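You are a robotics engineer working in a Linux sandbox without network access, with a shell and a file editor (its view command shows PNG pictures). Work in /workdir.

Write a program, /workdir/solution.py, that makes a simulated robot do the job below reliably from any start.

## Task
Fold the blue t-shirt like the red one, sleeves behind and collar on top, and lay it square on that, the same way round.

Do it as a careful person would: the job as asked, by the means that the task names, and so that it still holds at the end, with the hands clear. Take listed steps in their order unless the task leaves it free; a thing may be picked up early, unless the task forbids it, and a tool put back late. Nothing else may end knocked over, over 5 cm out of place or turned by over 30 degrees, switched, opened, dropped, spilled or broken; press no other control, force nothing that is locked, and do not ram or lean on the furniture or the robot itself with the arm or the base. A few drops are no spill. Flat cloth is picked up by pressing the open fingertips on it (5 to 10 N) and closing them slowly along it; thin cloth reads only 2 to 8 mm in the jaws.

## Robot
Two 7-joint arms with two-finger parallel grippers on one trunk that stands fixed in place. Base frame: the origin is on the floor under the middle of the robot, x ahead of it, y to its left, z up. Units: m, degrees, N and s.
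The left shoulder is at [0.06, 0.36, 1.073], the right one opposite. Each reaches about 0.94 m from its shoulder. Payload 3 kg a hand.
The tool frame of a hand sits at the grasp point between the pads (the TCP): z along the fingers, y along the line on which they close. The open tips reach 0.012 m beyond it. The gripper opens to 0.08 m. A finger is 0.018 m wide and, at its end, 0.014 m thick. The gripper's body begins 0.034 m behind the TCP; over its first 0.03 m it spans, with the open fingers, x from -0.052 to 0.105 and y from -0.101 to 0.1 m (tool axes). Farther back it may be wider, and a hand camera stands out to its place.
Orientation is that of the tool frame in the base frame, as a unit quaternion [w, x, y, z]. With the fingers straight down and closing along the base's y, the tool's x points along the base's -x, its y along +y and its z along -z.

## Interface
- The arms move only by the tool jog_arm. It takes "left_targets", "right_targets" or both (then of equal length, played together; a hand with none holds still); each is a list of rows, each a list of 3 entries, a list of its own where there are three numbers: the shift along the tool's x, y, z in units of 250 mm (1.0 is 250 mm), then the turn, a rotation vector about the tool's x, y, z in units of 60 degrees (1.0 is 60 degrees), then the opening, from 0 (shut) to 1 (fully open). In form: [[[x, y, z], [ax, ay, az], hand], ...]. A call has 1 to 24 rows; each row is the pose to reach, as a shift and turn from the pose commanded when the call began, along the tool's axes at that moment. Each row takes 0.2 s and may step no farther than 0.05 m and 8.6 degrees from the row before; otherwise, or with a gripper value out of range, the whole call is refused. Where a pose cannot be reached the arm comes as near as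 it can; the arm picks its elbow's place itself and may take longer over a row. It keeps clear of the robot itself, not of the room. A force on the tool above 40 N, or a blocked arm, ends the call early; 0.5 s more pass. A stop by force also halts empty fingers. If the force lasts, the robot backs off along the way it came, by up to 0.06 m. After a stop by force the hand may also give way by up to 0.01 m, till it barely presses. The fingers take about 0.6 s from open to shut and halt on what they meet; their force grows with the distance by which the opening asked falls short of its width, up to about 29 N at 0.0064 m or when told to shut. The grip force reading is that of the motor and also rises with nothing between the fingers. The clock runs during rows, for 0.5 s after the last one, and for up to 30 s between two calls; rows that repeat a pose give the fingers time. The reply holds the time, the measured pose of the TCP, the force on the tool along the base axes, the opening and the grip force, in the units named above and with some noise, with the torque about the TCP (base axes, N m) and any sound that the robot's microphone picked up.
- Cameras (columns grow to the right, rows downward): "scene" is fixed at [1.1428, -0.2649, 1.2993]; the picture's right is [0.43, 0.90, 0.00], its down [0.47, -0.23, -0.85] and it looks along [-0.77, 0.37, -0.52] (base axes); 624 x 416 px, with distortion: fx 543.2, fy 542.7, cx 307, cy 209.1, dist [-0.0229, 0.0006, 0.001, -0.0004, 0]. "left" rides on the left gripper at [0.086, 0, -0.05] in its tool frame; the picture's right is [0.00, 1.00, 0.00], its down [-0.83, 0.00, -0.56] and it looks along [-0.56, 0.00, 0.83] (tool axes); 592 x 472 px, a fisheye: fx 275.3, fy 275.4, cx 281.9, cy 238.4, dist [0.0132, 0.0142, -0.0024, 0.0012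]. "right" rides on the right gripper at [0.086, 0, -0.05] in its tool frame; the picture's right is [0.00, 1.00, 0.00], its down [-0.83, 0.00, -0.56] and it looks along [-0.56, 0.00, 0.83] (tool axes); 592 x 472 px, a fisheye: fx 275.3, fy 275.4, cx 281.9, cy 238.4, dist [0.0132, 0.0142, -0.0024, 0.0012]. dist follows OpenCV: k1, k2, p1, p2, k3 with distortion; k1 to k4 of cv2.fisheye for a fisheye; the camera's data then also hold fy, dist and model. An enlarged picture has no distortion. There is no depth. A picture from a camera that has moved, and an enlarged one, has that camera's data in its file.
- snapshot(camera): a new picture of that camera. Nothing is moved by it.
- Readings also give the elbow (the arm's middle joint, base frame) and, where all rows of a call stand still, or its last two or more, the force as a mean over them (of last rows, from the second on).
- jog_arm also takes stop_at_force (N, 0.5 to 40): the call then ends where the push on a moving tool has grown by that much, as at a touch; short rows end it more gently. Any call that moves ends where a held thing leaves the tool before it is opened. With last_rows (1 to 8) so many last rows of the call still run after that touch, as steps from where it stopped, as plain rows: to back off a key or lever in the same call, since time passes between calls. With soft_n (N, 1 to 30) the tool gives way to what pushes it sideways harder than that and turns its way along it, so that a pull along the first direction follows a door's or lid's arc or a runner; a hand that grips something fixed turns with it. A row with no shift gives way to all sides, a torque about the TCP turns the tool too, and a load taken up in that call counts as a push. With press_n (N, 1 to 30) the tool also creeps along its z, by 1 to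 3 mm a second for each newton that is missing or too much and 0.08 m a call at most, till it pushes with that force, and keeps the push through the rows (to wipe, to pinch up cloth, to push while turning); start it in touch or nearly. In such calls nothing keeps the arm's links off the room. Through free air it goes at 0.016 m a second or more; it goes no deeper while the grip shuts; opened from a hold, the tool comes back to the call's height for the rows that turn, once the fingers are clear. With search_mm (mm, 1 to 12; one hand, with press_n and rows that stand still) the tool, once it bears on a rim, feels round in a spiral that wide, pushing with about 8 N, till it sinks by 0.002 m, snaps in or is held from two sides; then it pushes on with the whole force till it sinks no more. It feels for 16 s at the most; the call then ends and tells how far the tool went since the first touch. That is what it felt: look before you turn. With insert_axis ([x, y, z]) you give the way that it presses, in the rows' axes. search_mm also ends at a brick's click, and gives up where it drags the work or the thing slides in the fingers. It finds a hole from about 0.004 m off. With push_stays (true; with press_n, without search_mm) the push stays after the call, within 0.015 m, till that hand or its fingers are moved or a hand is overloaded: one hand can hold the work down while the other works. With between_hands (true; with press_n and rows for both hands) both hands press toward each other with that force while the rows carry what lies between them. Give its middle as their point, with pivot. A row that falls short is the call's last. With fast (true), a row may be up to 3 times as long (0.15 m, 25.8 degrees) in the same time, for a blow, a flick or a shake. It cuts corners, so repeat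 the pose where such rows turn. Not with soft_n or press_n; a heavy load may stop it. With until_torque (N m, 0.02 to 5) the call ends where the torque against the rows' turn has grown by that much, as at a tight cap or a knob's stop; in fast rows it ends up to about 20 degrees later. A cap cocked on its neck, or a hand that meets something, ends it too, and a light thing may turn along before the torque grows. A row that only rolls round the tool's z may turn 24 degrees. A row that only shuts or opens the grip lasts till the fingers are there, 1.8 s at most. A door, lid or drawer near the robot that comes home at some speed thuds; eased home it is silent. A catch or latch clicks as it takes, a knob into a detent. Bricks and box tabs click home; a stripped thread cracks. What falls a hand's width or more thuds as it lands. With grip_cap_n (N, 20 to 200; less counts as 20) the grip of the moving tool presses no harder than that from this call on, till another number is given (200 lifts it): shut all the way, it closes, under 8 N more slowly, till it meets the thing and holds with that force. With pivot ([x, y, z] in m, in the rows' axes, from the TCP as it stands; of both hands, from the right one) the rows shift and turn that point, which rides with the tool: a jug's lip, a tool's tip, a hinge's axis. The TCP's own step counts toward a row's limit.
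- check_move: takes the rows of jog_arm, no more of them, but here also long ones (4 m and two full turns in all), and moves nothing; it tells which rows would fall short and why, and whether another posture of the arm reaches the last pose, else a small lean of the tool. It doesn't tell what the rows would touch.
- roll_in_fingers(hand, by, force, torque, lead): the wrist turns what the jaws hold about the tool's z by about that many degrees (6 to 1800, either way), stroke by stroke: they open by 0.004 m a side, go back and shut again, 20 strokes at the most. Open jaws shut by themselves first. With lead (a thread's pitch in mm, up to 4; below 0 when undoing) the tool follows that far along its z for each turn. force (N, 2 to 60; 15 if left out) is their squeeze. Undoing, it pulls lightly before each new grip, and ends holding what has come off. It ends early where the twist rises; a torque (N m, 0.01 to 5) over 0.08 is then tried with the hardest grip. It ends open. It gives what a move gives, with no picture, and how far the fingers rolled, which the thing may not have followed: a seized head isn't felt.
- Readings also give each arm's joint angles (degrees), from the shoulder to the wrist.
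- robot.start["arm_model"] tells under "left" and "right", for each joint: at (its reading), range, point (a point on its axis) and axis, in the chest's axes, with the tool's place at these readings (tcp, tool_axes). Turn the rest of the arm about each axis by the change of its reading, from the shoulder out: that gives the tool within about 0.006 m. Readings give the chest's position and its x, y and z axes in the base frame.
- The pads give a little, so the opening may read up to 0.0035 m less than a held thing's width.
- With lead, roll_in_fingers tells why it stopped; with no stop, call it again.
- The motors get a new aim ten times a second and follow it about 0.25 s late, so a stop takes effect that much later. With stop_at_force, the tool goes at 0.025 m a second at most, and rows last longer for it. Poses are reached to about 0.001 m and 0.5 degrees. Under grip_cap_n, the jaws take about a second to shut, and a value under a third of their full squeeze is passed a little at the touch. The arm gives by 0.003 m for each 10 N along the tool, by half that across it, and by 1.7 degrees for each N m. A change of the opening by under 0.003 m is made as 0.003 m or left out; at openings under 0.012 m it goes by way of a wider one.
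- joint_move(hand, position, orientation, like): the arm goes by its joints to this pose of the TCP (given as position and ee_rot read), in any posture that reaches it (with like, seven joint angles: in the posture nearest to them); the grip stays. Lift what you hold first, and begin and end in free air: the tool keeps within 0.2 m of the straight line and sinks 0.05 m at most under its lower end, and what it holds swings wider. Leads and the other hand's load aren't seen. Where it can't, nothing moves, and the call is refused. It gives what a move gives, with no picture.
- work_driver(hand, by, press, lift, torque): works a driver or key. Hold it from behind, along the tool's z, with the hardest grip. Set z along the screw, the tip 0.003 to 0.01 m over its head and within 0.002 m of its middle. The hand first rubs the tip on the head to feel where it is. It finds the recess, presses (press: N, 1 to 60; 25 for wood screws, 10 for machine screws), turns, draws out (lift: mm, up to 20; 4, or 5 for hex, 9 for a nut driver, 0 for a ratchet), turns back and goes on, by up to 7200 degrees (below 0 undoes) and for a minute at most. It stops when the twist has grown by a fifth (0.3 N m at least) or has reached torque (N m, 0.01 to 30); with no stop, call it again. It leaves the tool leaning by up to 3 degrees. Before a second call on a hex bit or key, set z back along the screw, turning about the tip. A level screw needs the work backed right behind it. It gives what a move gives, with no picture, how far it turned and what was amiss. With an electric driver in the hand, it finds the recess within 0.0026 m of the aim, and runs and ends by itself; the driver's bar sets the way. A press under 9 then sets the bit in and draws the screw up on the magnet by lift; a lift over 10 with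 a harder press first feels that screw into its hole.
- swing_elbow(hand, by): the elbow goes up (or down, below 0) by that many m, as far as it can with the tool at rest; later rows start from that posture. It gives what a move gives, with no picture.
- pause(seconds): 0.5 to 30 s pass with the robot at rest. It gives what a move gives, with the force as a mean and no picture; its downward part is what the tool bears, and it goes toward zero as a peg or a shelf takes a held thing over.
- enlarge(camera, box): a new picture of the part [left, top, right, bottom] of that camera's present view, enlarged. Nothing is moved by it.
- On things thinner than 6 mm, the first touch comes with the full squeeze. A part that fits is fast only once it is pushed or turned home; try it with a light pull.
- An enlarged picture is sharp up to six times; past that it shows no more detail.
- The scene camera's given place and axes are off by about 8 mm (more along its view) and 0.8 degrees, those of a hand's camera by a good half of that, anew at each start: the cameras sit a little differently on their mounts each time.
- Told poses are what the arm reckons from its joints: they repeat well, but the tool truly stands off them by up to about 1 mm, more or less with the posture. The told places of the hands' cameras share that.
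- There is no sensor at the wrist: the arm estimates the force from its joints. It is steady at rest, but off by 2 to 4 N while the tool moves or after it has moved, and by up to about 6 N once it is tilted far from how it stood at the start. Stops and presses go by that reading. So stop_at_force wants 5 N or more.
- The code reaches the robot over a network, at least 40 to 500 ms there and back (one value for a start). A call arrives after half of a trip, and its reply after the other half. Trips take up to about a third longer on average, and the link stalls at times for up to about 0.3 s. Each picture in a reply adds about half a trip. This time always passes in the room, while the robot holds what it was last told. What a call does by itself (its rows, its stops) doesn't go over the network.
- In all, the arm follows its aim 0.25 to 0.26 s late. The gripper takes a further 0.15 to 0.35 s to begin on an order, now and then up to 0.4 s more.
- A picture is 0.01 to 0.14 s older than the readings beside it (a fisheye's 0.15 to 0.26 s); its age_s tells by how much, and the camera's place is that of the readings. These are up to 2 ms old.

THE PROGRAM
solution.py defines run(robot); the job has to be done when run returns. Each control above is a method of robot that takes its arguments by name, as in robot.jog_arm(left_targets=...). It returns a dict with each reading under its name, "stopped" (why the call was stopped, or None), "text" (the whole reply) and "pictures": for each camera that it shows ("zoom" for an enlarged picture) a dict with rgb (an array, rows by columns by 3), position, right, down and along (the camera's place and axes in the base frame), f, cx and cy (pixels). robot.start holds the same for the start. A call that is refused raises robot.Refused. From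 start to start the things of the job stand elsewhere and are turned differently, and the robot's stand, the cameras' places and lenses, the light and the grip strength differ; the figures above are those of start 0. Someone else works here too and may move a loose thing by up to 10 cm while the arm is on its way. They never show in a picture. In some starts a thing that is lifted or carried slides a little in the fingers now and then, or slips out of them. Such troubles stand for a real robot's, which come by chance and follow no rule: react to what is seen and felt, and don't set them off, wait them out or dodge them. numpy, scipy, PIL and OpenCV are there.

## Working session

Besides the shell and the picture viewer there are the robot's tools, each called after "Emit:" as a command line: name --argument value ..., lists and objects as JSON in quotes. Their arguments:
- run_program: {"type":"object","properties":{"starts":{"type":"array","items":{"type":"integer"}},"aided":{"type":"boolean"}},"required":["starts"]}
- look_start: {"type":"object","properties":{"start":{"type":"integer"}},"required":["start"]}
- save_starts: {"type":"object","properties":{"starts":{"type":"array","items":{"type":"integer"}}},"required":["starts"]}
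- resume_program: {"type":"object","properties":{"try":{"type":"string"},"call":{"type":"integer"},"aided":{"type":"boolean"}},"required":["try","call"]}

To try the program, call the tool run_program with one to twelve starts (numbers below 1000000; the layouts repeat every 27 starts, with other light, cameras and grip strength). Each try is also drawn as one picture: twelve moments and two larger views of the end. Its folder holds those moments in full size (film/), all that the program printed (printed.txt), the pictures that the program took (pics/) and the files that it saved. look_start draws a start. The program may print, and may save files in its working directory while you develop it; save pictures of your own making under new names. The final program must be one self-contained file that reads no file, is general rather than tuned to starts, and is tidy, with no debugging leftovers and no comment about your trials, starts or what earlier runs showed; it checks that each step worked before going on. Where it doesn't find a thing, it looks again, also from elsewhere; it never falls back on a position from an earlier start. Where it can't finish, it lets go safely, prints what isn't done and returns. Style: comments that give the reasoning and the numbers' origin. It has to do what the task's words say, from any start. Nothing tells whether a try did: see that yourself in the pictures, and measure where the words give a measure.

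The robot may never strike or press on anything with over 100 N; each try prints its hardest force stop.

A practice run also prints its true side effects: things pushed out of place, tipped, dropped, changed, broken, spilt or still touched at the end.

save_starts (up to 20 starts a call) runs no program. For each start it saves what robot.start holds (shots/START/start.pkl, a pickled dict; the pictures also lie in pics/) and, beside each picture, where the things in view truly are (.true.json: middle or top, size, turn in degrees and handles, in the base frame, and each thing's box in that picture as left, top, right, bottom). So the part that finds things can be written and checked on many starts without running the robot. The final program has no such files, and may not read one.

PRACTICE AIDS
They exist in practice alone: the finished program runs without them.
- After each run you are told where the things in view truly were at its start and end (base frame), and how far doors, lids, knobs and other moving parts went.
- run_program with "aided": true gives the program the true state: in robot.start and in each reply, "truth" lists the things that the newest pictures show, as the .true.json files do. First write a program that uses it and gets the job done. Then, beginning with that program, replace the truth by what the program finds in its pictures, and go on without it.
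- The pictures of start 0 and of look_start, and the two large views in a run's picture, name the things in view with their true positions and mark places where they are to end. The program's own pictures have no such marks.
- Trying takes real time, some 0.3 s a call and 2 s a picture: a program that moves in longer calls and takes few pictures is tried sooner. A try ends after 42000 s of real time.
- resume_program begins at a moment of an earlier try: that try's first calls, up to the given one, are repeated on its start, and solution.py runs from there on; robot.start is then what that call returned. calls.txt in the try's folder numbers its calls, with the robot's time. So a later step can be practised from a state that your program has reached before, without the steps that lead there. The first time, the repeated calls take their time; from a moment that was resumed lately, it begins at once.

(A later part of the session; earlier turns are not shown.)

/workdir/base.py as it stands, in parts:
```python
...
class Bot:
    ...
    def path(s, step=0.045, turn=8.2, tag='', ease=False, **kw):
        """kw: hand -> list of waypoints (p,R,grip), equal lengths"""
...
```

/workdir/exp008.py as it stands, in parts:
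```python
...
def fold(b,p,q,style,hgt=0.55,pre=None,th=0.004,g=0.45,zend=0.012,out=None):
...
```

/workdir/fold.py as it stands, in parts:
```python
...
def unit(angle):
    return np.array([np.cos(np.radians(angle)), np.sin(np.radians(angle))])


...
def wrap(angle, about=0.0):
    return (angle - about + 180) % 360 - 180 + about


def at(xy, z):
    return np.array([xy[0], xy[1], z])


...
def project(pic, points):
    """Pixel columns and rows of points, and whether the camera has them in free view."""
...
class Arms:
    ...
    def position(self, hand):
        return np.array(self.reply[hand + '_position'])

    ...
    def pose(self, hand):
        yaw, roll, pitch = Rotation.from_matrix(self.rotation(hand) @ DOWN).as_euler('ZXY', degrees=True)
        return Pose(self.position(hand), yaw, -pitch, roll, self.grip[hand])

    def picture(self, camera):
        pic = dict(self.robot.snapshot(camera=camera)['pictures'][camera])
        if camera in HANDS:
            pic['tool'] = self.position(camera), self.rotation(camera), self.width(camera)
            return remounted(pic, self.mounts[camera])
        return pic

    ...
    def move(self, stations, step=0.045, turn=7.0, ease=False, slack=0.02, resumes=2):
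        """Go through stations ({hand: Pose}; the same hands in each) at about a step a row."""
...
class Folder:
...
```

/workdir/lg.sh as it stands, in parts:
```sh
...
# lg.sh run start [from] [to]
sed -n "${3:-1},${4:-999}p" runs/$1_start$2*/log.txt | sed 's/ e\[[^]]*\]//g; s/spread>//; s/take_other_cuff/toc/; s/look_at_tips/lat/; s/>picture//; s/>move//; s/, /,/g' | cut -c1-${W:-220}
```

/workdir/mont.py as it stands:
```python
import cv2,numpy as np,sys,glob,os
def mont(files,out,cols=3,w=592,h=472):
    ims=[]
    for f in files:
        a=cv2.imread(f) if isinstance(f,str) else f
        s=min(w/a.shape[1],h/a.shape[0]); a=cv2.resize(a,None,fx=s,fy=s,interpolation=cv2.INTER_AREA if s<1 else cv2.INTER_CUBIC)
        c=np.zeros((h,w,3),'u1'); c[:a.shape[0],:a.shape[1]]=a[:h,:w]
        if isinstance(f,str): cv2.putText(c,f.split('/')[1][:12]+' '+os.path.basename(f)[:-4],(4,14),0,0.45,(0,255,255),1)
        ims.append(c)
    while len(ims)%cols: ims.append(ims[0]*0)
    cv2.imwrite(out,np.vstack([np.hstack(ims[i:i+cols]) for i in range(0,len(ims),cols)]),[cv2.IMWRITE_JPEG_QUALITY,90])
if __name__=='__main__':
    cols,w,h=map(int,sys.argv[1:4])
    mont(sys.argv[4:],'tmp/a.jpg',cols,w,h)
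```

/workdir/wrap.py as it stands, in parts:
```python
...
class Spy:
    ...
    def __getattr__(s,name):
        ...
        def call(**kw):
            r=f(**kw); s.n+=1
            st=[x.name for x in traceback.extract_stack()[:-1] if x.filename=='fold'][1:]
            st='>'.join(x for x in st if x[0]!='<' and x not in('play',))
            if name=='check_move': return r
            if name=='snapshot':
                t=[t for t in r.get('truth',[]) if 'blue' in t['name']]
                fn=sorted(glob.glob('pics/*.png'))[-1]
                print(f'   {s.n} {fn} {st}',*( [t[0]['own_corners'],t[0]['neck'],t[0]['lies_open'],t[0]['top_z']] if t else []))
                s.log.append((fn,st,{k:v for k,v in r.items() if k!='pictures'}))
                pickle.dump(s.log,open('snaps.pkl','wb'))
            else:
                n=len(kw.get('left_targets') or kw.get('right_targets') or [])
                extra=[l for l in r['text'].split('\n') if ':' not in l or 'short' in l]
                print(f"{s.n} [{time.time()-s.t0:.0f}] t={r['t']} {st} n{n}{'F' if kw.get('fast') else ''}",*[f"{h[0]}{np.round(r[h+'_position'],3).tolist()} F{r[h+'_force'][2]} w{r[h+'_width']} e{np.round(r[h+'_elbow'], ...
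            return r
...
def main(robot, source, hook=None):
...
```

```bash
cd /workdir && cat src/b_vision.py
```

```text
# ---------------------------------------------------------------- pictures

def project(pic, points):
    """Pixel columns and rows of points, and whether the camera has them in free view."""
    d = points - pic['position']
    x, y, z = d @ pic['right'], d @ pic['down'], d @ pic['along']
    k = pic['dist']
    if pic.get('model') == 'fisheye':
        r = np.hypot(x, y) + 1e-9
        t = np.arctan2(r, z)
        seen = t < 1.02                       # the lens's image circle
        g = t * (1 + k[0] * t**2 + k[1] * t**4 + k[2] * t**6 + k[3] * t**8) / r
        u, v = x * g, y * g
    else:
        u, v = x / np.maximum(z, 0.02), y / np.maximum(z, 0.02)
        r2 = u * u + v * v
        seen = (z > 0.02) & (r2 < 1.2)
        g = 1 + k[0] * r2 + k[1] * r2**2 + k[4] * r2**3
        u, v = (u * g + 2 * k[2] * u * v + k[3] * (r2 + 2 * u * u),
                v * g + k[2] * (r2 + 2 * v * v) + 2 * k[3] * u * v)
    col, row = pic['cx'] + pic['f'] * u, pic['cy'] + pic.get('fy', pic['f']) * v
    rows, cols = pic['rgb'].shape[:2]
    seen &= (col > 0) & (col < cols - 1) & (row > 0) & (row < rows - 1)
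    if 'tool' in pic:
        # Where does the line of sight cross the plane of the fingers' near faces?
        tcp, rot, width = pic['tool']
        eye, ray = (pic['position'] - tcp) @ rot, d @ rot
        s = (0.012 - eye[0]) / np.minimum(ray[..., 0], -1e-6)
        side, depth = np.abs(eye[1] + s * ray[..., 1]), eye[2] + s * ray[..., 2]
        seen &= (depth > -0.02) & ~((depth < TIP + 0.008) & (side > width / 2 - 0.012))
    return col, row, seen


def sample(pic, points):
    """The picture's colours at a grid of points; black where they can't be seen."""
    col, row, seen = project(pic, points)
    rgb = cv2.remap(pic['rgb'], col.astype('f4'), row.astype('f4'), cv2.INTER_LINEAR)
    rgb[~seen] = 0
    return rgb, seen


def camera_axes(pic):
    return np.array([pic['right'], pic['down'], pic['along']])


def remounted(pic, error):
    """The picture with its camera shifted (error[:3]) and turned (error[3:], radians) in its own axes."""
    axes = camera_axes(pic)
    right, down, along = Rotation.from_rotvec(error[3:]).as_matrix().T @ axes
    return dict(pic, position=pic['position'] + error[:3] @ axes, right=right, down=down, along=along)


def landmarks(pic):
    """Lines of sight (in the camera's axes) and descriptors of a hand camera's view of the room."""
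    points, marks = cv2.SIFT_create(1500, contrastThreshold=0.02).detectAndCompute(
        cv2.cvtColor(pic['rgb'], cv2.COLOR_RGB2GRAY), None)
    if len(points) < 10:
        return np.zeros((0, 3)), None
    lens = np.array([[pic['f'], 0, pic['cx']], [0, pic['fy'], pic['cy']], [0, 0, 1]])
    pixels = np.array([[p.pt for p in points]]) - 0.25         # SIFT's enlarged first octave adds this
    rays = np.c_[cv2.fisheye.undistortPoints(pixels, lens, np.array(pic['dist']))[0], np.ones(len(points))]
    rays /= np.linalg.norm(rays, axis=1, keepdims=True)
    free = project(pic, pic['position'] + rays @ camera_axes(pic))[2]
    return rays[free], marks[free]


def mount_error(pics):
    """How a hand's camera is off its told place, from pictures of the room at rest.

    Two lines of sight to the same landmark must cross; the error is fitted so that they do.
    """
    views = [(pic, *landmarks(pic)) for pic in pics]
    pairs = []
    for (p, rays_p, marks_p), (q, rays_q, marks_q) in combinations([v for v in views if len(v[1]) >= 10], 2):
        matches = [a for a, b in cv2.BFMatcher().knnMatch(marks_p, marks_q, k=2) if a.distance < 0.75 * b.distance]
        pairs.append((p, q, rays_p[[m.queryIdx for m in matches]], rays_q[[m.trainIdx for m in matches]]))

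    def misses(error):
        angles = [np.zeros(0)]
        for p, q, a, b in pairs:
            p, q = remounted(p, error), remounted(q, error)
            base, a, b = q['position'] - p['position'], a @ camera_axes(p), b @ camera_axes(q)
            normals = np.c_[np.cross(base, a), np.cross(base, b)]
            angles.append((normals[:, :3] * b).sum(1) / (np.linalg.norm(normals, axis=1) + 1e-9))
        return np.concatenate(angles)

    error, usual = np.zeros(6), np.repeat([0.005, 0.01], 3)    # the mounts' stated scatter
    likely = np.abs(misses(error)) < 0.05
    for noise in (0.01, 0.003, 0.0015):                        # down to 0.4 pixels
        error = least_squares(lambda e: np.r_[misses(e)[likely] / noise, e / usual], error,
                              loss='cauchy', x_scale=0.005).x
    return error if (np.abs(error) < 4 * usual).all() else np.zeros(6)


def channels(rgb):
    # Ratios of channels hold in any light; the 8 keeps dark grain from making colours.
    return np.moveaxis(rgb.astype('f4') + 8, -1, 0)


def is_blue(rgb):
    r, g, b = channels(rgb)
    return (b > 1.25 * r) & (b > 1.05 * g)


def is_red(rgb):
    r, g, b = channels(rgb)
    return (r > 1.5 * g) & (b > 0.75 * g)


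def disc_kernel(radius):
    return cv2.getStructuringElement(cv2.MORPH_ELLIPSE, (2 * radius + 1,) * 2)


def grown(mask, radius):
    return cv2.dilate(mask.astype('u1'), disc_kernel(radius)) > 0


def shrunk(mask, radius):
    return cv2.erode(mask.astype('u1'), disc_kernel(radius)) > 0


def opened(mask, radius):
    """The mask without its specks and threads."""
    return grown(shrunk(mask, radius), radius)


def main_blob(mask, close=2):
    """The largest patch of a mask with its holes filled, and its outline."""
    mask = opened(shrunk(grown(mask, close), close), 1).astype('u1')
    outlines, _ = cv2.findContours(mask, cv2.RETR_EXTERNAL, cv2.CHAIN_APPROX_NONE)
    if not outlines:
        raise Failed('the shirt is not in the picture')
    outline = max(outlines, key=cv2.contourArea)
    blob = cv2.drawContours(np.zeros_like(mask), [outline], -1, 1, -1)
    return blob > 0, outline[:, 0]


class TopView:
    """A picture redrawn as a map of the level plane at height z around a frame."""

    def __init__(self, pic, frame, z, half, step=0.001):
        self.frame, self.step = frame, step
        ticks = np.arange(-half, half, step)
        self.local = np.stack(np.meshgrid(ticks, ticks), -1)
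        self.xy = frame.world(self.local)
        self.rgb, self.seen = sample(pic, np.dstack([self.xy, np.full(self.xy.shape[:2], z)]))

    def blob(self, mask):
        """The main patch of a mask, and its outline in the base frame."""
        blob, outline = main_blob(mask)
        return blob, self.xy[outline[:, 1], outline[:, 0]]

    def area(self, mask):
        return mask.sum() * self.step**2


def locate(pics, colour, heights, near=None):
    """The hand-sized patch of a colour on which two or more cameras agree, or None."""
    best, place = 0.25, None
    for z in heights:
        views = [TopView(p, Frame(np.array([0.6, 0.0]), 0), z, 0.9, 0.01) for p in pics]
        votes = sum(colour(v.rgb) * 1.0 for v in views)
        against = sum((v.seen & ~colour(v.rgb)) * 1.0 for v in views)
        score = cv2.GaussianBlur(np.clip(votes - 1, 0, 2) - 0.5 * (votes > 0) * (against > 0), (0, 0), 6)
        xy = views[0].xy
        if near is not None:
            score *= np.linalg.norm(xy - near[:2], axis=-1) < 0.55
        i = np.unravel_index(score.argmax(), score.shape)
        if score[i] > best:
            best, place = score[i], at(xy[i], z)
    return place


def best_rectangle(score):
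    """Angle, centre and half sides (in cells) of the rectangle round the middle with the highest sum."""
    mid, best = len(score) // 2, None
    for angle in np.arange(-45, 45, 1.0):
        turned = cv2.warpAffine(score, cv2.getRotationMatrix2D((mid, mid), angle, 1), score.shape)
        lo, hi = np.full(2, mid - 15), np.full(2, mid + 15)
        for axis in (0, 1) * 3:               # move each pair of sides to its best place in turn
            band = turned[lo[1]:hi[1]].sum(0) if axis == 0 else turned[:, lo[0]:hi[0]].sum(1)
            total = np.r_[0, np.cumsum(band)]
            lo[axis], hi[axis] = total[:mid].argmin(), mid + total[mid:].argmax()
        value = total[hi[1]] - total[lo[1]]
        if best is None or value > best[0]:
            best = value, angle, (lo + hi - 1) / 2 - mid, (hi - lo) / 2
    return best[1:]


def find_table(pics, z, things):
    """The table top: a rectangle round the things, coloured unlike what lies beyond it.

    Floor and wood are alike, and differ from camera to camera, so each picture's own colours
    within and beyond the rectangle are counted, and the rectangle is fitted to them anew.
    """
    frame, step = Frame(np.mean(things, 0), 0), 0.005
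    views = [TopView(p, frame, z, 0.9, step) for p in pics]
    xy = views[0].xy
    near = np.min([np.linalg.norm(xy - t, axis=-1) for t in things], 0)
    # The pile may lie at the very edge; only the stretch between the things is sure to be table.
    between = Frame(frame.origin, bearing(things[0] - things[1]))
    within = Slab(between, np.array([np.linalg.norm(things[0] - things[1]) / 2, 0.13]), z).outside(xy) < 0
    beyond = near > 0.5
    for _ in range(4):
        score = np.full(near.shape, -0.05, 'f4')
        for view in views:
            cloth = grown(is_red(view.rgb) | is_blue(view.rgb), 5) & (near < 0.22)
            seen = shrunk(view.seen, 2) & ~cloth
            r, g, b = np.log(channels(cv2.blur(view.rgb, (3, 3))))
            tone = np.clip(np.dstack([(r - g) * 50 + 8, (g - b) * 25 + 8, g * 8 - 16]), 0, 31).astype(int)
            odds = []
            for part in (within, beyond):
                counts = np.histogramdd(tone[part & seen], [np.arange(33)] * 3)[0]
                counts = gaussian_filter(counts, (0.7, 0.7, 1.5)) / max(counts.sum(), 1)
                odds.append(np.log(counts[tuple(np.moveaxis(tone, -1, 0))] + 1e-4))
            score += seen * np.clip(odds[0] - odds[1] - 0.5, -1.5, 1) + 0.5 * cloth
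        angle, centre, half = best_rectangle(score)
        table = Slab(Frame(frame.origin, angle).moved(*centre * step), half * step, z)
        within, beyond = table.outside(xy) < -0.02, table.outside(xy) > 0.02
    return table._replace(half=table.half - 0.006)             # its rim shows too


def edge_line(outline, frame, side, start, end):
    """Offset (at ahead = 0) and slope of a shape's left (+1) or right (-1) edge over a stretch."""
    p = frame.local(outline)
    cuts = np.arange(start, end, 0.004)
    rim = [(a, side * (side * p[m, 1]).max()) for a in cuts if (m := np.abs(p[:, 0] - a) < 0.002).any()]
    if len(rim) < 0.7 * len(cuts):
        raise Failed('an edge of the shirt is missing')
    a, b = np.array(rim).T
    i, j = np.triu_indices(len(a), len(a) // 4)
    slope = np.median((b[j] - b[i]) / (a[j] - a[i]))     # medians pass over folds and sleeves
    return float(np.median(b - slope * a)), float(slope)


def find_pile(pic, near, top, colour=is_red):
    """The rectangle of the pile's top shirt, 'ahead' towards its collar."""
    # Its edges are rounded: the outline lies 15 mm below the top.
    view = TopView(pic, Frame(near[:2], 0), top - 0.015, 0.24)
    blob, outline = view.blob(colour(view.rgb))
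    centre, size, angle = cv2.minAreaRect(outline.astype('f4'))
    if not 0.14 < min(size) <= max(size) < 0.3 or view.area(blob) < 0.8 * size[0] * size[1]:
        raise Failed('the pile is not in full view')
    frame = Frame(np.array(centre), angle + 90 * (size[1] > size[0]))
    # The fold is a full straight edge; of the collar only two points reach the rectangle's end.
    ahead = frame.local(view.xy[blob])[:, 0]
    if (ahead > max(size) / 2 - 0.015).sum() > (ahead < 0.015 - max(size) / 2).sum():
        frame = frame.moved(0, turn=180)
    (left, a), (right, b) = (edge_line(outline, frame, s, -0.08, 0.08) for s in (1, -1))
    frame = frame.moved(0, (left + right) / 2, np.degrees((a + b) / 2))
    return Slab(frame._replace(angle=wrap(frame.angle)), np.array([max(size), left - right]) / 2, top)


def shirt_shape(view):
    """The blue shirt with its print: mask, outline, and the print's middle or None."""
    blue, red = is_blue(view.rgb), is_red(view.rgb)
    r, g, b = channels(view.rgb)
    # The print lies within the shirt's hull. It is much more saturated than wood, except in
    # an overexposed picture, where it still makes a hole or a narrow bay in the cloth.
    within = cv2.fillConvexPoly(np.zeros(blue.shape, 'u1'), cv2.convexHull(main_blob(blue, 4)[1]), 1) > 0
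    cloth = blue | within & (g > 1.1 * r)     # with the print's green leaf
    warm = within & ~cloth & ~grown(red, 2) & (r > 1.2 * b)
    vivid = opened(warm & (b / r < 0.72 * np.median((b / r)[view.seen & ~within & ~red])), 3)
    orange, middle = vivid | opened(warm & main_blob(cloth & within, 20)[0], 3), None
    if orange.any() and view.area(disc := main_blob(orange)[0]) > 0.3 * np.pi / 4 * DISC**2:
        vivid, middle = vivid | disc, fit_disc(view, disc)
    return *view.blob(cloth | grown(vivid, 4) & within), middle


def fit_disc(view, orange):
    """Middle of the print, of which a part may be folded away."""
    rim = view.blob(orange)[1]
    centre = rim.mean(0)
    for tolerance in (0.02, 0.01, 0.006, 0.004, 0.004):
        d = rim - centre
        r = np.linalg.norm(d, axis=1)
        on = r > np.percentile(r, 75) - tolerance      # a cut-off side lies inside the circle
        # The last row holds the radius loosely to the known one.
        terms = np.r_[np.c_[d[on] / r[on, None], np.ones(on.sum())], [[0, 0, 4]]]
        centre = centre + np.linalg.lstsq(terms, np.r_[r[on], 4 * DISC / 2], rcond=None)[0][:2]
    return centre


def find_corners(outline):
    """Corners of a lying shirt as (misfit, tip, direction into the cloth), likely cuff tips first."""
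    if cv2.contourArea(outline.astype('f4'), True) < 0:
        outline = outline[::-1]
    arm = 16                                  # outline points lie about 1 mm apart
    back, on = outline - np.roll(outline, arm, 0), np.roll(outline, -arm, 0) - outline
    turn = wrap(np.degrees(np.arctan2(on[:, 1], on[:, 0]) - np.arctan2(back[:, 1], back[:, 0])))
    turn = gaussian_filter(turn, 1.5, mode='wrap')
    corners = np.flatnonzero((turn > 45) & (turn == maximum_filter(turn, 2 * arm, mode='wrap')))
    middle = outline.mean(0)
    reach = np.linalg.norm(outline - middle, axis=1)
    found = []
    for n, i in enumerate(corners):
        # A cuff is a straight edge of known length between two square corners.
        # The sleeve slants down, so its tip is the corner farther from the middle.
        # Failing a cuff, the corner that stands out farthest will do.
        misfit = 9 - 25 * reach[i]
        for j, way in ((corners[(n + 1) % len(corners)], 1), (corners[n - 1], -1)):
            if reach[j] < reach[i]:
                edge = outline[(i + way * np.arange(way * (j - i) % len(outline))) % len(outline)]
                chord = outline[j] - outline[i]
                bulge = np.abs((edge - outline[i]) @ unit(bearing(chord) + 90)).max()
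                misfit = min(misfit, abs(np.linalg.norm(chord) - CUFF) / 0.01 + bulge / 0.005
                             + (abs(turn[i] - 85) + abs(turn[j] - 85)) / 45)
        found.append((misfit, outline[i], bearing(on[i] - back[i])))
    return sorted(found, key=lambda corner: corner[0])


def grooves(view, blob):
    """How much darker than its surroundings each spot of a shirt is: seams and edges of folds."""
    shade = cv2.GaussianBlur(np.log(view.rgb.astype('f4').sum(-1) + 24), (0, 0), 1.2)
    return np.minimum(cv2.morphologyEx(shade, cv2.MORPH_BLACKHAT, disc_kernel(5)), 0.08) * shrunk(blob, 3)


def find_neck(view, blob, guess, within=0.05):
    """Lowest point of the collar's front seam, a dark arc, near a guess; or None.

    The view must have the shirt's axes and a step of 1 mm.
    """
    arc = np.zeros((141, 141), 'f4')          # the lowest 40 mm of the seam, which is 100 mm wide there
    cv2.ellipse(arc, (70 + 72, 70), (72, 56), 0, 117, 243, 1.0, 2)
    arc = cv2.GaussianBlur(arc, (0, 0), 1.5) - cv2.GaussianBlur(arc, (0, 0), 7)
    match = cv2.filter2D(grooves(view, blob), -1, arc / np.abs(arc).sum())
    match *= np.linalg.norm(view.xy - guess, axis=-1) < within
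    if match.max() < 0.009:                   # the seam gives about 0.02
        return None
    return view.xy[np.unravel_index(match.argmax(), match.shape)]


def collar_on_top(view, blob, frame, ahead):
    """Where in a frame the collar's seam is; it has to be near the frame's middle line, so far ahead."""
    neck = find_neck(view, blob, frame.world((ahead, 0)))
    if neck is None:
        raise Failed('the collar does not show')
    return frame.local(neck)


def flap_hides_front(pic, edge, z):
    """Whether the shoulders lie folded over the print, about the line across a frame's origin.

    Their edge then crosses the body, and they show the back of the collar, not its deep front seam.
    """
    view = TopView(pic, edge.moved(0, 0, 180), z, 0.3)
    blob = main_blob(is_blue(view.rgb))[0]
    below, across = np.moveaxis(view.local, -1, 0)
    lines = cv2.GaussianBlur(grooves(view, blob) * (np.abs(below - 0.095) < 0.055), (0, 0), sigmaX=1, sigmaY=4)
    darkest = np.median(lines.max(1)[np.abs(np.abs(across[:, 0]) - 0.095) < 0.035])
    # That edge gives 0.08, the weave and soft folds 0.04 at the most.
    return darkest > 0.058 and find_neck(view, blob, edge.world((-0.035, 0)), 0.035) is None


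def measure_spread(pic, guess, table):
    """Frame of the spread shirt, its origin on the line to lift it by, and its outline."""
    view = TopView(pic, guess, table.top + LAYER, 0.34)
    _, outline, disc = shirt_shape(view)
    # The side seams run straight from the armpits, just below the print, to the table's edge.
    frame = guess.moved(0.03) if disc is None else Frame(disc, guess.angle)
    sides, armpits, rim = [], [], frame.local(outline)
    for side in (1, -1):
        ends = [e for e in np.arange(-0.08, -0.16, -0.005)
                if table.outside(frame.world((e, side * BODY / 2))) < 0]
        offset, slope = edge_line(outline, frame, side, min(ends, default=-0.08), -0.03)
        sleeve = (side * (rim[:, 1] - offset - slope * rim[:, 0]) > 0.02) & (rim[:, 0] > -0.08)
        sides.append((offset, slope))
        armpits.append(rim[sleeve, 0].min(initial=1))
    (left, a), (right, b) = sides
    width = left - right - CREASE * (a - b)
    if abs(width - BODY) > 0.03 or abs(left + right) / 2 > 0.03 or abs(a - b) > 0.25 or max(armpits) > 0.08:
        raise Failed('the spread shirt does not lie flat')
    # The part above the sleeves' tips lies folded back, under the shirt or else over the print.
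    if disc is None:
        frame = frame.moved(np.mean(armpits) + 0.006, (left + right) / 2, np.degrees((a + b) / 2))
    else:
        frame = frame.moved(0, (left + right) / 4, np.degrees((a + b) / 2))
    rim = frame.local(outline)
    tops = [rim[np.abs(rim[:, 1] - y) < 0.005, 0].max(initial=0) for y in (HALF_HOLD, -HALF_HOLD)]
    if disc is None and not flap_hides_front(pic, frame.moved(np.mean(tops)), table.top + 2 * LAYER):
        raise FaceDown('the spread shirt shows its back')
    # Unfolded, the shoulders are 0.133 above the print where the hands go; keep the jaws clear of that flap.
    return frame.moved(-np.clip(0.133 - 2 * min(tops) + 0.027, CREASE, CREASE + 0.01)), outline


def measure_halved(pic, guess, table):
    """Frame of the doubled shirt, its origin in the middle of the fold, its length and outline."""
    view = TopView(pic, guess, table.top + 2 * LAYER, 0.36)
    blob, outline, disc = shirt_shape(view)
    if disc is None:
        raise FaceDown('the front of the doubled shirt does not show')
    back, slope = edge_line(outline, Frame(disc, guess.angle + 90), 1, -0.13, 0.13)
    frame = Frame(disc, guess.angle).moved(-back, 0, np.degrees(slope))
    neck = collar_on_top(view, blob, frame, back + NECK)
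    rim = frame.local(outline)
    length = rim[np.abs(rim[:, 1]) < 0.1, 0].max()
    widths = [edge_line(outline, frame, side, 0.02, 0.14)[0] for side in (1, -1)]
    print(f'doubled: {length:.3f} long, fold {back:.3f} below the print, collar at {neck.round(3)}')
    # Beyond these limits the hem would stick out, or the parcel be too long or lopsided.
    if back < CREASE - 0.015 or length > LENGTH + 0.014 or abs(neck[1]) > 0.022 or np.abs(widths).min() < 0.125:
        raise Failed('the doubled shirt is askew')
    # The top half's centre line runs through print and collar; go half way from the fold's normal to it.
    return frame.moved(0, 0, np.degrees(neck[1] / NECK) / 2), length, outline


def measure_parcel(pic, pile):
    """How far the parcel is from neat: the worst of its faults, as a share of what the task allows."""
    view = TopView(pic, pile.frame, pile.top + 0.02, 0.3)
    blob, outline, _ = shirt_shape(view)
    neck = collar_on_top(view, blob, pile.frame, pile.half[0] - 0.07)
    rim = pile.frame.local(outline)
    low, high = rim.min(0), rim.max(0)
    edges = np.r_[low + pile.half, high - pile.half]
    size = high - low - 2 * pile.half
    # Whatever reaches beyond the straight run of a side or of the fold sticks out.
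    out = []
    for turn, axis in ((0, 0), (180, 0), (90, 1)):
        frame = pile.frame.moved(0, 0, turn)
        offset, slope = edge_line(outline, frame, 1, 0.03 - pile.half[axis], pile.half[axis] - 0.03)
        p = frame.local(outline)
        out.append((p[:, 1] - offset - slope * p[:, 0]).max())
    filled = view.area(blob) / np.prod(high - low)
    off_centre = neck[1] - (low[1] + high[1]) / 2
    print(f'parcel: edges off by {edges.round(3)}, size by {size.round(3)}, collar by {off_centre:.3f},'
          f' sticks out by {max(out):.3f}, fills {filled:.2f} of its rectangle')
    return max(np.abs(np.r_[edges, size, off_centre]).max() / 0.025, max(out) / 0.015, (1 - filled) / 0.22)


def lies_as_before(pic, outline, z, spot, radius):
    """Whether the shirt around a spot still has the outline that was measured."""
    view = TopView(pic, Frame(spot, 0), z, radius, 0.002)
    cells = np.round((outline - view.xy[0, 0]) / view.step).astype('i4')
    was = cv2.fillPoly(np.zeros(view.seen.shape, 'u1'), [cells], 1)
    now = is_blue(view.rgb)
    gone, come = view.seen & ~now & shrunk(was, 6), now & ~grown(was, 6)
    # The print isn't blue: allow for its area where the view is large enough to hold it.
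    allowed = 0.04 * view.area(view.seen)
    return view.area(come) < allowed and view.area(gone) < allowed + 1.3 * DISC**2 * (radius > 0.1)


def track_pile(pics, pile):
    """The pile's place from pictures in which the hanging shirt hides part of it."""
    def fit(turn):
        views = [TopView(p, pile.frame.moved(0, 0, turn), pile.top - 0.015, 0.3, 0.003) for p in pics]
        # Red counts for the pile and bright table against it; cloth and shade tell nothing.
        score = sum(is_red(v.rgb) * 1.0 - (v.seen & ~is_red(v.rgb) & (v.rgb[..., 0] > 1.1 * v.rgb[..., 2]))
                    for v in views)
        box = tuple(int(n) | 1 for n in 2 * pile.half / 0.003)
        sums = cv2.blur(score.astype('f4'), box)
        i = np.unravel_index(sums.argmax(), sums.shape)
        return sums[i], turn, views[0].xy[i], sums[len(sums) // 2, len(sums) // 2]
    best, turn, centre, _ = max((fit(t) for t in range(-24, 25, 2)), key=lambda f: f[0])
    if np.linalg.norm(centre - pile.frame.origin) < 0.018 or fit(0)[3] > 0.85 * best or best < 0.3:
        return pile
    print('the pile has been moved')
    return pile._replace(frame=Frame(centre, pile.frame.angle + turn))


def lowest_tips(pic, hook):
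    """Directions from the camera to the tips along the lower edge of a shirt that hangs from a point."""
    across = at(unit(bearing(hook - pic['position']) + 90), 0)
    lateral, drop = np.arange(-0.2, 0.2, 0.002), np.arange(0.08, 0.6, 0.002)
    rgb, seen = sample(pic, hook + lateral[None, :, None] * across - drop[:, None, None] * UP)
    r, g, b = channels(rgb)
    # On its shady side the cloth is dark, and its rim as grey as the walls. Black things
    # in the room are so too: grey counts only within 0.01 of what is plainly blue.
    room = seen & (g > np.percentile(g[seen], 50)) & (g < 255) & (b < 1.5 * r)
    dark = seen & (r < 0.5 * np.percentile(r[seen], 75))
    blueness = cv2.blur(b, (3, 3)) / cv2.blur(r, (3, 3)) / np.median((b / r)[room])
    core = opened(dark & (blueness > 1.15), 1) | opened(seen & (blueness > 1.55), 2)
    blob, _ = main_blob(core | dark & (blueness > 0.93) & grown(core, 5), close=1)
    depth = np.where(blob, drop[:, None], 0).max(0)
    tips = []
    for i in find_peaks(gaussian_filter(depth, 0.7), height=0.2, prominence=0.005, distance=10)[0]:
        near = (np.abs(lateral - lateral[i]) < 0.014) & (np.abs(depth - depth[i]) < 0.004)
        ray = hook + lateral[near].mean() * across - depth[near].max() * UP - pic['position']
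        tips.append(ray / np.linalg.norm(ray))
    return tips


def crossing(lines):
    """The point nearest to lines of sight (eye, direction), and the farthest that one of them passes from it."""
    across = np.array([np.eye(3) - np.outer(ray, ray) for _, ray in lines])
    eyes = np.array([eye for eye, _ in lines])
    point = np.linalg.lstsq(across.sum(0), np.einsum('nij,nj->i', across, eyes), rcond=None)[0]
    return point, np.linalg.norm(np.einsum('nij,nj->ni', across, point - eyes), axis=1).max()


def hanging_tips(pics, hook):
    """The tips of a hanging shirt on which several pictures agree, from the lowest up."""
    sights = [[None] + [(pic['position'], ray) for ray in lowest_tips(pic, hook)] for pic in pics]
    found = []
    for choice in product(*sights):
        lines = [line for line in choice if line]
        if len(lines) >= 2:
            point, miss = crossing(lines)
            if miss < 0.003 * len(lines) and np.linalg.norm((point - hook)[:2]) < 0.14 and hook[2] - point[2] < 0.54:
                found.append((miss - len(lines), point, {id(line) for line in lines}))
    tips, used = [], set()
    for _, point, lines in sorted(found, key=lambda f: f[0]):
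        if not lines & used and all(np.linalg.norm(point - tip) > 0.03 for tip in tips):
            tips.append(point)
            used |= lines
    return sorted(tips, key=lambda tip: tip[2])
```

```bash
cd /workdir && grep -n "^def " hooks.py; ls runs | tail -22; for s in 520 601 628 655; do echo == $s; grep -n "return_pile>slide_pile" runs/030_start$s/log.txt | sed 's/ e\[[^]]*\]//g; s/return_pile>//; s/, /,/g' | grep -v "reach_out" | cut -c1-260; done
```

```text
2:def once(F,name,after):
9:def inject(F,what):
29:def push_test(F,robot,f):
46:def survey_test(F,robot,k):
57:def reach_test(F,f):
76:def slide_test(F,f,robot):
83:def rows_for(F,a,stations):
89:def gap_of(F,st):
93:def meet_test(F,robot,k,n=40):
029_start437
029_start439
029_start444
029_start447
029_start449
029_start450
029_start451
029_start453
029_start454
029_start456
029_start466
029_start493
030_start518
030_start520
030_start545
030_start547
030_start574
030_start601
030_start628
030_start655
031_start34
031_start7
== 520
150:146 [2127] t=298.2 slide_pile>travel>move n1 l[0.683,0.15,1.016] F0.4 w0.08 r[0.363,-0.572,1.09] F-0.3 w0.08 
153:149 [2130] t=305.2 slide_pile>travel>move n7F l[0.713,0.073,0.95] F-0.8 w0.08 r[0.363,-0.573,1.09] F-0.8 w0.08 
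154:150 [2133] t=311.0 slide_pile>travel>move n24 l[0.713,0.075,0.747] F-0.5 w0.08 r[0.363,-0.572,1.09] F-0.1 w0.08 
155:151 [2168] t=315.1 slide_pile>move n16 l[0.76,0.301,0.749] F5.6 w0.08 r[0.363,-0.572,1.09] F0.5 w0.08 
156:152 [2177] t=316.4 slide_pile>move n1 l[0.755,0.279,0.746] F-1.6 w0.08 r[0.363,-0.573,1.09] F0.1 w0.08 
== 601
143:139 [1939] t=243.7 slide_pile>travel>move n1 l[0.661,0.055,1.017] F-1.0 w0.0798 r[0.363,-0.572,1.091] F2.0 w0.0794 
146:142 [1943] t=249.3 slide_pile>travel>move n7F l[0.645,-0.003,0.952] F-3.0 w0.0798 r[0.363,-0.572,1.09] F0.8 w0.0794 
147:143 [1947] t=254.9 slide_pile>travel>move n24 l[0.644,-0.001,0.748] F-3.0 w0.0798 r[0.363,-0.572,1.09] F1.1 w0.0794 
148:144 [2012] t=258.8 slide_pile>move n22 l[0.717,0.212,0.752] F-4.8 w0.0798 r[0.363,-0.572,1.09] F1.5 w0.0794 !! stopped in row 17 (left hand): the force on the tool passed its limit at 40 N (the readings are from after the stop); the commanded pose is now t
149:145 [2018] t=260.3 slide_pile>move n1 l[0.708,0.185,0.752] F-3.3 w0.0798 r[0.363,-0.572,1.09] F1.6 w0.0794 
153:149 [2022] t=264.7 slide_pile>travel>move n1 l[0.744,0.244,1.016] F-3.2 w0.0798 r[0.363,-0.572,1.091] F1.0 w0.0794 
156:152 [2025] t=269.4 slide_pile>travel>move n7F l[0.732,0.183,0.951] F-4.5 w0.0798 r[0.363,-0.572,1.091] F0.4 w0.0794 
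157:153 [2028] t=274.8 slide_pile>travel>move n24 l[0.732,0.185,0.748] F-2.3 w0.0798 r[0.363,-0.572,1.091] F1.1 w0.0794 
158:154 [2051] t=276.9 slide_pile>move n8 l[0.758,0.299,0.753] F6.3 w0.0798 r[0.363,-0.573,1.091] F0.4 w0.0794 
159:155 [2055] t=277.7 slide_pile>move n1 l[0.752,0.278,0.747] F-3.4 w0.0798 r[0.363,-0.572,1.091] F0.8 w0.0794 
== 628
151:147 [2222] t=276.9 slide_pile>travel>move n1 l[0.723,0.121,1.017] F0.6 w0.0801 r[0.362,-0.573,1.09] F-0.3 w0.0801 
154:150 [2226] t=284.1 slide_pile>travel>move n7F l[0.723,0.066,0.952] F-0.8 w0.0801 r[0.362,-0.572,1.09] F0.3 w0.0801 
155:151 [2230] t=290.3 slide_pile>travel>move n24 l[0.72,0.059,0.747] F0.3 w0.0801 r[0.362,-0.572,1.09] F0.3 w0.0801 
156:152 [2262] t=294.6 slide_pile>move n17 l[0.761,0.287,0.753] F-0.7 w0.0798 r[0.362,-0.572,1.09] F0.2 w0.0801 !! stopped in row 17 (left hand): the force on the tool passed its limit at 40 N (the readings are from after the stop); the commanded pose is now t
157:153 [2266] t=295.6 slide_pile>move n1 l[0.757,0.261,0.753] F0.9 w0.0801 r[0.362,-0.573,1.09] F0.3 w0.0801 
== 655
152:148 [2028] t=272.6 slide_pile>travel>move n1 l[0.682,0.153,1.015] F-1.2 w0.0799 r[0.362,-0.572,1.089] F0.5 w0.0799 
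155:151 [2032] t=279.7 slide_pile>travel>move n7F l[0.718,0.071,0.95] F0.6 w0.0799 r[0.363,-0.572,1.09] F-0.2 w0.0799 
156:152 [2036] t=285.9 slide_pile>travel>move n24 l[0.718,0.069,0.746] F1.4 w0.0799 r[0.363,-0.572,1.09] F0.0 w0.0799 
157:153 [2053] t=287.7 slide_pile>move n16 l[0.728,0.124,0.745] F1.6 w0.0799 r[0.363,-0.572,1.09] F0.2 w0.0799 !! stopped in row 6 (left hand): the force on the tool passed its limit at 40 N (the readings are from after the stop); the commanded pose is now the
158:154 [2059] t=288.7 slide_pile>move n1 l[0.724,0.099,0.745] F1.4 w0.0799 r[0.363,-0.572,1.09] F0.0 w0.0799 
162:158 [2063] t=294.4 slide_pile>travel>move n1 l[0.733,0.159,1.015] F0.0 w0.0799 r[0.364,-0.571,1.09] F-0.4 w0.0799 
165:161 [2066] t=300.2 slide_pile>travel>move n6F l[0.736,0.109,0.95] F0.5 w0.0799 r[0.364,-0.571,1.09] F-0.1 w0.0799 
166:162 [2069] t=306.5 slide_pile>travel>move n24 l[0.734,0.105,0.745] F3.0 w0.0799 r[0.364,-0.571,1.09] F-0.2 w0.0799 
167:163 [2101] t=310.0 slide_pile>move n14 l[0.764,0.302,0.746] F1.5 w0.0799 r[0.364,-0.571,1.09] F0.1 w0.0799 
168:164 [2104] t=310.9 slide_pile>move n1 l[0.76,0.278,0.745] F1.2 w0.0799 r[0.364,-0.57,1.09] F0.6 w0.0799 
```

```bash
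cd /workdir && cat hooks.py | head -120; cat dev.py; head -5 runs/030_start520/calls.txt | cut -c1-200; wc -l runs/030_start520/calls.txt
```

```text
import numpy as np
def once(F,name,after):
    orig=getattr(F.Folder,name); st={'n':0}
    def g(self,*a,**k):
        r=orig(self,*a,**k); st['n']+=1
        after(self,st['n'])
        return r
    setattr(F.Folder,name,g)
def inject(F,what):
    def fail(self,n):
        if n==1: raise F.Failed('INJECTED '+what)
    if what in('spread','halve','stack'): once(F,what,fail)
    if what in('slip_halve','slip_stack'):
        def slip(self,n):
            if n==(1 if what=='slip_halve' else 2):
                h='left' if what=='slip_halve' else 'right'
                self.arms.stay({h:[0.6]}); self.arms.pause(1); self.arms.stay({h:[0]}); self.check_hold()
        once(F,'carry_and_lay',slip)
    if what=='drop':
        def drop(self,n):
            if n==1:
                h=[h for h in F.HANDS if self.arms.grip[h]==0][0]
                raise F.Failed('INJECTED while hanging')
        once(F,'hang',drop)
    if what=='wrong':
        def setlay(self,n):
            if n==1: self.lay=(self.lay[0],False); raise F.Failed('INJECTED wrong side')
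        once(F,'spread',setlay)
def push_test(F,robot,f):
    a=f.arms; pile=f.planner.pile
    print('pile',pile)
    def red():
        r=robot.snapshot(camera='scene'); print([t for t in r['truth'] if 'blue' not in t['name']])
    red()
    yaw=pile.frame.angle-90
    P=lambda y,z,lean:F.Pose(F.at(pile.frame.world((0,y)),f.level+z),yaw,lean,0,1.0)
    f.travel({'left':P(0.125,0.022,0),'right':f.rest('right')})
    a.picture('left')
    for y in (0.10,0.07):
        a.move([{'left':P(y,0.022,0)}],step=0.01,slack=0.01); print(a.reply['left_force'])
    a.picture('left'); red()
    a.move([{'left':P(0.04,0.022,0)}],step=0.012,slack=0.01); print(a.reply['left_force'])
    a.picture('left'); red()
    a.move([{'left':P(0.06,0.022,0)}],step=0.012,slack=0.01)
    f.part_arms()
def survey_test(F,robot,k):
    import pickle
    f=F.Folder(robot); a=f.arms; pics=[]
    orig=a.picture
    def pic(c):
        p=orig(c); pics.append((c,p)); return p
    a.picture=pic
    try: f.survey()
    except F.Failed as e: print('survey failed',e); f.part_arms()
    pickle.dump((pics,a.mounts,f.level),open('pics.pkl','wb'))
    return f
def reach_test(F,f):
    a=f.arms; f.part_arms()
    for holder in F.HANDS:
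        taker=F.OTHER[holder]
        hook=F.Pose(np.array([0.49,0.1*F.SIGN[holder],f.level+0.69]),-57*F.SIGN[holder],0,0,1.0)
        a.move([{holder:hook}],step=0.08,turn=18)
        f.reach_out(taker)
        for heading in (92,80,104,116,92,80,104,116):
            try: a.move([{taker:f.side_pose(hook.p-0.48*F.UP,-F.SIGN[taker]*heading,0.31)}],step=0.07,turn=16,slack=0.06,resumes=0)
            except F.Failed as e: print('heading',heading,e)
            print(taker,heading,a.reply[taker+'_joint angles'])
        f.part_arms()
    for h in F.HANDS:
        f.reach_out(h); print('before',a.reply[h+'_joint angles']); a.unwind(h); print('after',a.reply[h+'_joint angles'],a.reply['text'][:300])
        try:
            a.reply=a.robot.joint_move(hand=h,position=a.position(h).tolist(),orientation=list(a.reply[h+'_ee_rot']),like=[0,10,0,*a.reply[h+'_joint angles'][3:]])
        except a.robot.Refused as e: print('refused',e)
        f.part_arms()

def slide_test(F,f,robot):
    def red():
        r=robot.snapshot(camera='scene'); print([(t['centre'],t['yaw']) for t in r['truth'] if 'folded' in t['name']],f.planner.pile.frame)
    f.look_at_pile(); red(); f.home=f.planner.pile.frame.origin
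    sh=f.planner.pile_shift(); print('shift',sh)
    f.slide_pile(np.array([-0.01,-0.04]),0); red(); f.return_pile(); red()

def rows_for(F,a,stations):
    o={}
    for h in stations[0]:
        p0,r0=a.position(h),a.rotation(h)
        o[h+'_targets']=[[((s[h].p-p0)@r0/0.25).tolist(),(F.Rotation.from_matrix(r0.T@F.orient(s[h].yaw,s[h].lean,s[h].roll)).as_rotvec(degrees=True)/60).tolist(),0.0] for s in stations]
    return o
def gap_of(F,st):
    b={h:F.arm_shape(h,q.p,F.orient(q.yaw,q.lean,q.roll)[:,2]) for h,q in st.items()}
    g=np.linalg.norm(b['left'][1][:,None]-b['right'][1],axis=-1)-F.BALL_RADII-F.BALL_RADII[:,None]
    return g.min(),max(v[0] for v in b.values()),min(v[0] for v in b.values())
def meet_test(F,robot,k,n=40):
    """hands face each other in the air and close in till the arms would meet"""
    import pickle,time
    rng=np.random.default_rng(k); f=F.Folder(robot); f.level=0.73; a=f.arms; out=[]
    a.stay({h:[0] for h in F.HANDS})
    def station(c,yaw,span,z,L,T):
        return {h:F.Pose(F.at(c+F.SIGN[h]*span/2*F.unit(yaw),z),yaw+90+90*F.SIGN[h],L[i],F.SIGN[h]*T[i],0.0) for i,h in enumerate(F.HANDS)}
    while len(out)<n:
        c=np.array([rng.uniform(0.33,0.8),rng.uniform(-0.5,0.5)]); yaw=90+rng.uniform(-100,100); z=rng.uniform(0.95,1.05)
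        L=rng.uniform(-28,14,2); T=rng.uniform(-50,50,2); span=rng.choice([0.17,0.17,0.28,0.28,0.44])
        st=station(c,yaw,span,z,L,T); g,hi,lo=gap_of(F,st)
        far=station(c,yaw,span+0.12,z,L,T); g2,hi2,lo2=gap_of(F,far)
        near=station(c,yaw,span-0.09,z,L,T)
        if not(0.0<g<0.05 and hi<0.70 and lo2>0.3 and g2>0.07 and hi2<0.715 and gap_of(F,near)[0]<0.0) or max(abs(F.wrap(q.yaw-F.easy_yaw(h,q.p))) for h,q in st.items())>140: continue
        try:
            a.move([far],step=0.12,turn=22,resumes=1); a.raise_elbows()
        except F.Failed as e:
            print('skip',e); out.append((None,far,{x:y for x,y in a.reply.items() if x!='pictures'},None))
            try: f.part_arms()
            except F.Failed: pass
            continue
        t=time.time(); ck=robot.check_move(**rows_for(F,a,[station(c,yaw,s,z,L,T) for s in np.linspace(span+0.11,span-0.09,21)]))['text']; t=time.time()-t
        a.move([near],step=0.005,slack=np.inf)
        print('check',round(t,1),ck[:300].replace('\n',' | '))
        out.append((st,{h:a.pose(h) for h in F.HANDS},{x:y for x,y in a.reply.items() if x!='pictures'},ck))
        pickle.dump(out,open('meet.pkl','wb'))
        a.move([far],slack=np.inf)
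        if any(a.is_wound(h) for h in F.HANDS):
import glob, json, pickle, numpy as np, cv2, importlib, os
def build():
    open('/workdir/fold.py','w').write(''.join(open(f).read() for f in sorted(glob.glob('/workdir/src/*.py'))).rstrip()+'\n')
build()
import fold as F
from lib0 import load as load0
import mont
def load(f):
    p=load0(f)
    if p.get('model')=='fisheye':
        # tool pose from the camera pose
        C=np.array([p['right'],p['down'],p['along']]).T; c=np.array([[0,1,0],[-0.829,0,-0.559],[-0.559,0,0.829]]).T
        R=C@c.T; p['tool']=(p['position']-R@[0.086,0,-0.05],R,0.08)
    return p
def pix(view,xy):
    l=(view.frame.local(xy)-view.local[0,0])/view.step; return np.round(l).astype('i4')
def rect(s): return s.frame.world(np.array([[1,1],[1,-1],[-1,-1],[-1,1]])*s.half)
def show(view,polys=(),pts=(),text=''):
    a=view.rgb[...,::-1].copy()
    for p,c in polys: cv2.polylines(a,[pix(view,p)],True,c,1)
    for p,c in pts: cv2.circle(a,tuple(int(x) for x in pix(view,p)),4,c,1)
    a=np.ascontiguousarray(a.transpose(1,0,2)[::-1,::-1])
    cv2.putText(a,text,(3,14),0,0.45,(255,255,255),3); cv2.putText(a,text,(3,14),0,0.45,(0,0,0),1); return a
def truth(k):
    T={}
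    for f in glob.glob(f'/workdir/shots/{k%27}/**/*.true.json',recursive=True):
        for t in json.load(open(f))['things']: T[t['name']]=t
    return T['blue t-shirt'],T['folded red t-shirt']
1 0.6 s snapshot
2 1.2 s snapshot
3 1.7 s snapshot
4 2.7 s snapshot
5 3.2 s snapshot
155 runs/030_start520/calls.txt
```

```bash
cd /workdir && sed -n 150,155p runs/030_start655/calls.txt; cat >> hooks.py <<'EOF'

def repush(F,robot,dz,slant,step,chunks=1,dist=0.235,grip=1.0):
    f=F.Folder(robot); f.level=0.728; a=f.arms
    def red():
        r=robot.snapshot(camera='scene'); print([(t['name'][:12],t.get('centre'),t.get('yaw'),t.get('size')) for t in r['truth'] if 'shirt' in t['name']])
    red()
    q=a.pose('left'); way=F.at(F.unit(q.yaw+180),0); print(q)
    q=q._replace(p=q.p+dz*F.UP,lean=-slant,grip=grip)
    if dz or slant!=42 or grip!=1: a.move([{'left':q}],step=0.008,slack=np.inf)
    for i in range(chunks):
        a.move([{'left':q._replace(p=q.p+way*dist*(i+1)/chunks)}],step=step,slack=np.inf)
        print(a.reply['left_force'],a.reply['left_ft_torque'],a.reply['stopped'])
        if a.reply['stopped']: print(a.reply['text']); break
    pic=a.picture('scene'); c,r,_=F.project(pic,a.position('left')+0.05*way)
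    robot.enlarge(camera='scene',box=[int(c-90),int(r-80),int(min(c+90,623)),int(r+40)])
    a.picture('left'); red()
    return True
EOF
sed -i "s/if name=='check_move': return r/if name in('check_move','enlarge'): return r/" wrap.py
cat > solution.py <<'EOF'
import sys
sys.path.insert(0,'/workdir')
import wrap, hooks
def run(robot): wrap.main(robot,open('/workdir/fold.py').read(),lambda F,r,k: hooks.repush(F,r,0,42,0.015))
EOF
```

```text
150 276.8 s jog_arm
151 279.7 s jog_arm
152 285.9 s jog_arm
153 287.7 s jog_arm
154 288.7 s jog_arm
155 291.0 s jog_arm
```

Emit:
resume_program --try "030_start655" --call 152 --aided true

```text
start 655: the program ran to its end; ended at 292 s after 6 calls; force stops 0; side effects: none; picture: runs/032_start655/film.png
truly, at the start (base frame, m): blue t-shirt middle [0.717, 0.09, 0.752], its own corners (two of the hem, then the upper outer ends) [[0.67, 0.06, 0.733], [0.72, 0.097, 0.732], [0.758, 0.034, 0.731], [0.658, 0.198, 0.732]], the middle of its top edge [0.758, 0.131, 0.732], 22% lying open; folded red t-shirt middle [0.781, 0.405, 0.761], turned -97.0 degrees; folded white t-shirt middle [0.787, 0.399, 0.74], turned -98.0 degrees
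truly, at the end (base frame, m): blue t-shirt middle [0.78, 0.411, 0.784], its own corners (two of the hem, then the upper outer ends) [[0.86, 0.415, 0.773], [0.851, 0.358, 0.779], [0.811, 0.411, 0.773], [0.788, 0.372, 0.794]], the middle of its top edge [0.892, 0.386, 0.773], 29% lying open; folded red t-shirt middle [0.786, 0.403, 0.761], turned -98.0 degrees; folded white t-shirt middle [0.793, 0.397, 0.74], turned -99.0 degrees
```

```bash
cd /workdir; cat runs/032_start655/log.txt | cut -c1-300; ls runs/032_start655/pics
```

```text
   1 pics/185_scene.png  [[0.815, 0.204, 0.773], [0.809, 0.147, 0.779], [0.766, 0.198, 0.773], [0.746, 0.158, 0.794]] [0.849, 0.177, 0.773] 0.29 0.804
[('blue t-shirt', [0.735, 0.196, 0.784], None, None), ('folded red t', [0.742, 0.188, 0.761], -95.0, [0.189, 0.229, 0.021]), ('folded white', [0.749, 0.184, 0.74], -96.0, [0.189, 0.229, 0.021])]
Pose(p=array([0.7181, 0.0692, 0.7457]), yaw=np.float64(-100.38271317053298), lean=np.float64(-42.38475887822499), roll=np.float64(0.06533615028442881), grip=0.9987499999999999)
2 [39] t=291.1  n16 l[0.761, 0.301, 0.745] F3.2 w0.0799 e[0.34, 0.21, 1.15, 36, 64] r[0.363, -0.572, 1.09] F0.1 w0.0799 e[-0.01, -0.28, 1.38, -44, -33] 
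[0.1, 1.9, 3.2] [-0.16, 0.07, -0.09] None
   3 pics/187_scene.png  [[0.86, 0.415, 0.773], [0.851, 0.358, 0.779], [0.811, 0.411, 0.773], [0.788, 0.372, 0.794]] [0.892, 0.386, 0.773] 0.29 0.804
   5 pics/189_left.png  [[0.86, 0.415, 0.773], [0.851, 0.358, 0.779], [0.811, 0.411, 0.773], [0.788, 0.372, 0.794]] [0.892, 0.386, 0.773] 0.29 0.804
   6 pics/190_scene.png  [[0.86, 0.415, 0.773], [0.851, 0.358, 0.779], [0.811, 0.411, 0.773], [0.788, 0.372, 0.794]] [0.892, 0.386, 0.773] 0.29 0.804
[('blue t-shirt', [0.78, 0.411, 0.784], None, None), ('folded red t', [0.786, 0.403, 0.761], -98.0, [0.189, 0.229, 0.021]), ('folded white', [0.793, 0.397, 0.74], -99.0, [0.189, 0.229, 0.021])]
185_scene.json
185_scene.png
187_scene.json
187_scene.png
188_zoom.json
188_zoom.png
189_left.json
189_left.png
190_scene.json
190_scene.png
```

```bash
cd /workdir && sed -i 's/hooks.repush(F,r,.*)$/hooks.repush(F,r,0.003,42,0.015,chunks=5))/' solution.py; cat solution.py
```

```text
import sys
sys.path.insert(0,'/workdir')
import wrap, hooks
def run(robot): wrap.main(robot,open('/workdir/fold.py').read(),lambda F,r,k: hooks.repush(F,r,0.003,42,0.015,chunks=5))
```

Emit:
resume_program --try "030_start655" --call 152 --aided true

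```text
start 655: the program ran to its end; ended at 293 s after 9 calls; force stops 1, the hardest at 40 N; side effects: shirt pile was pushed out of place; picture: runs/033_start655/film.png
truly, at the start (base frame, m): blue t-shirt middle [0.717, 0.09, 0.752], its own corners (two of the hem, then the upper outer ends) [[0.67, 0.06, 0.733], [0.72, 0.097, 0.732], [0.758, 0.034, 0.731], [0.658, 0.198, 0.732]], the middle of its top edge [0.758, 0.131, 0.732], 22% lying open; folded red t-shirt middle [0.781, 0.405, 0.761], turned -97.0 degrees; folded white t-shirt middle [0.787, 0.399, 0.74], turned -98.0 degrees
truly, at the end (base frame, m): blue t-shirt middle [0.755, 0.275, 0.784], its own corners (two of the hem, then the upper outer ends) [[0.835, 0.278, 0.773], [0.825, 0.222, 0.779], [0.786, 0.275, 0.773], [0.763, 0.236, 0.794]], the middle of its top edge [0.867, 0.249, 0.773], 29% lying open; folded red t-shirt middle [0.761, 0.266, 0.761], turned -99.0 degrees; folded white t-shirt middle [0.768, 0.259, 0.74], turned -99.0 degrees
```

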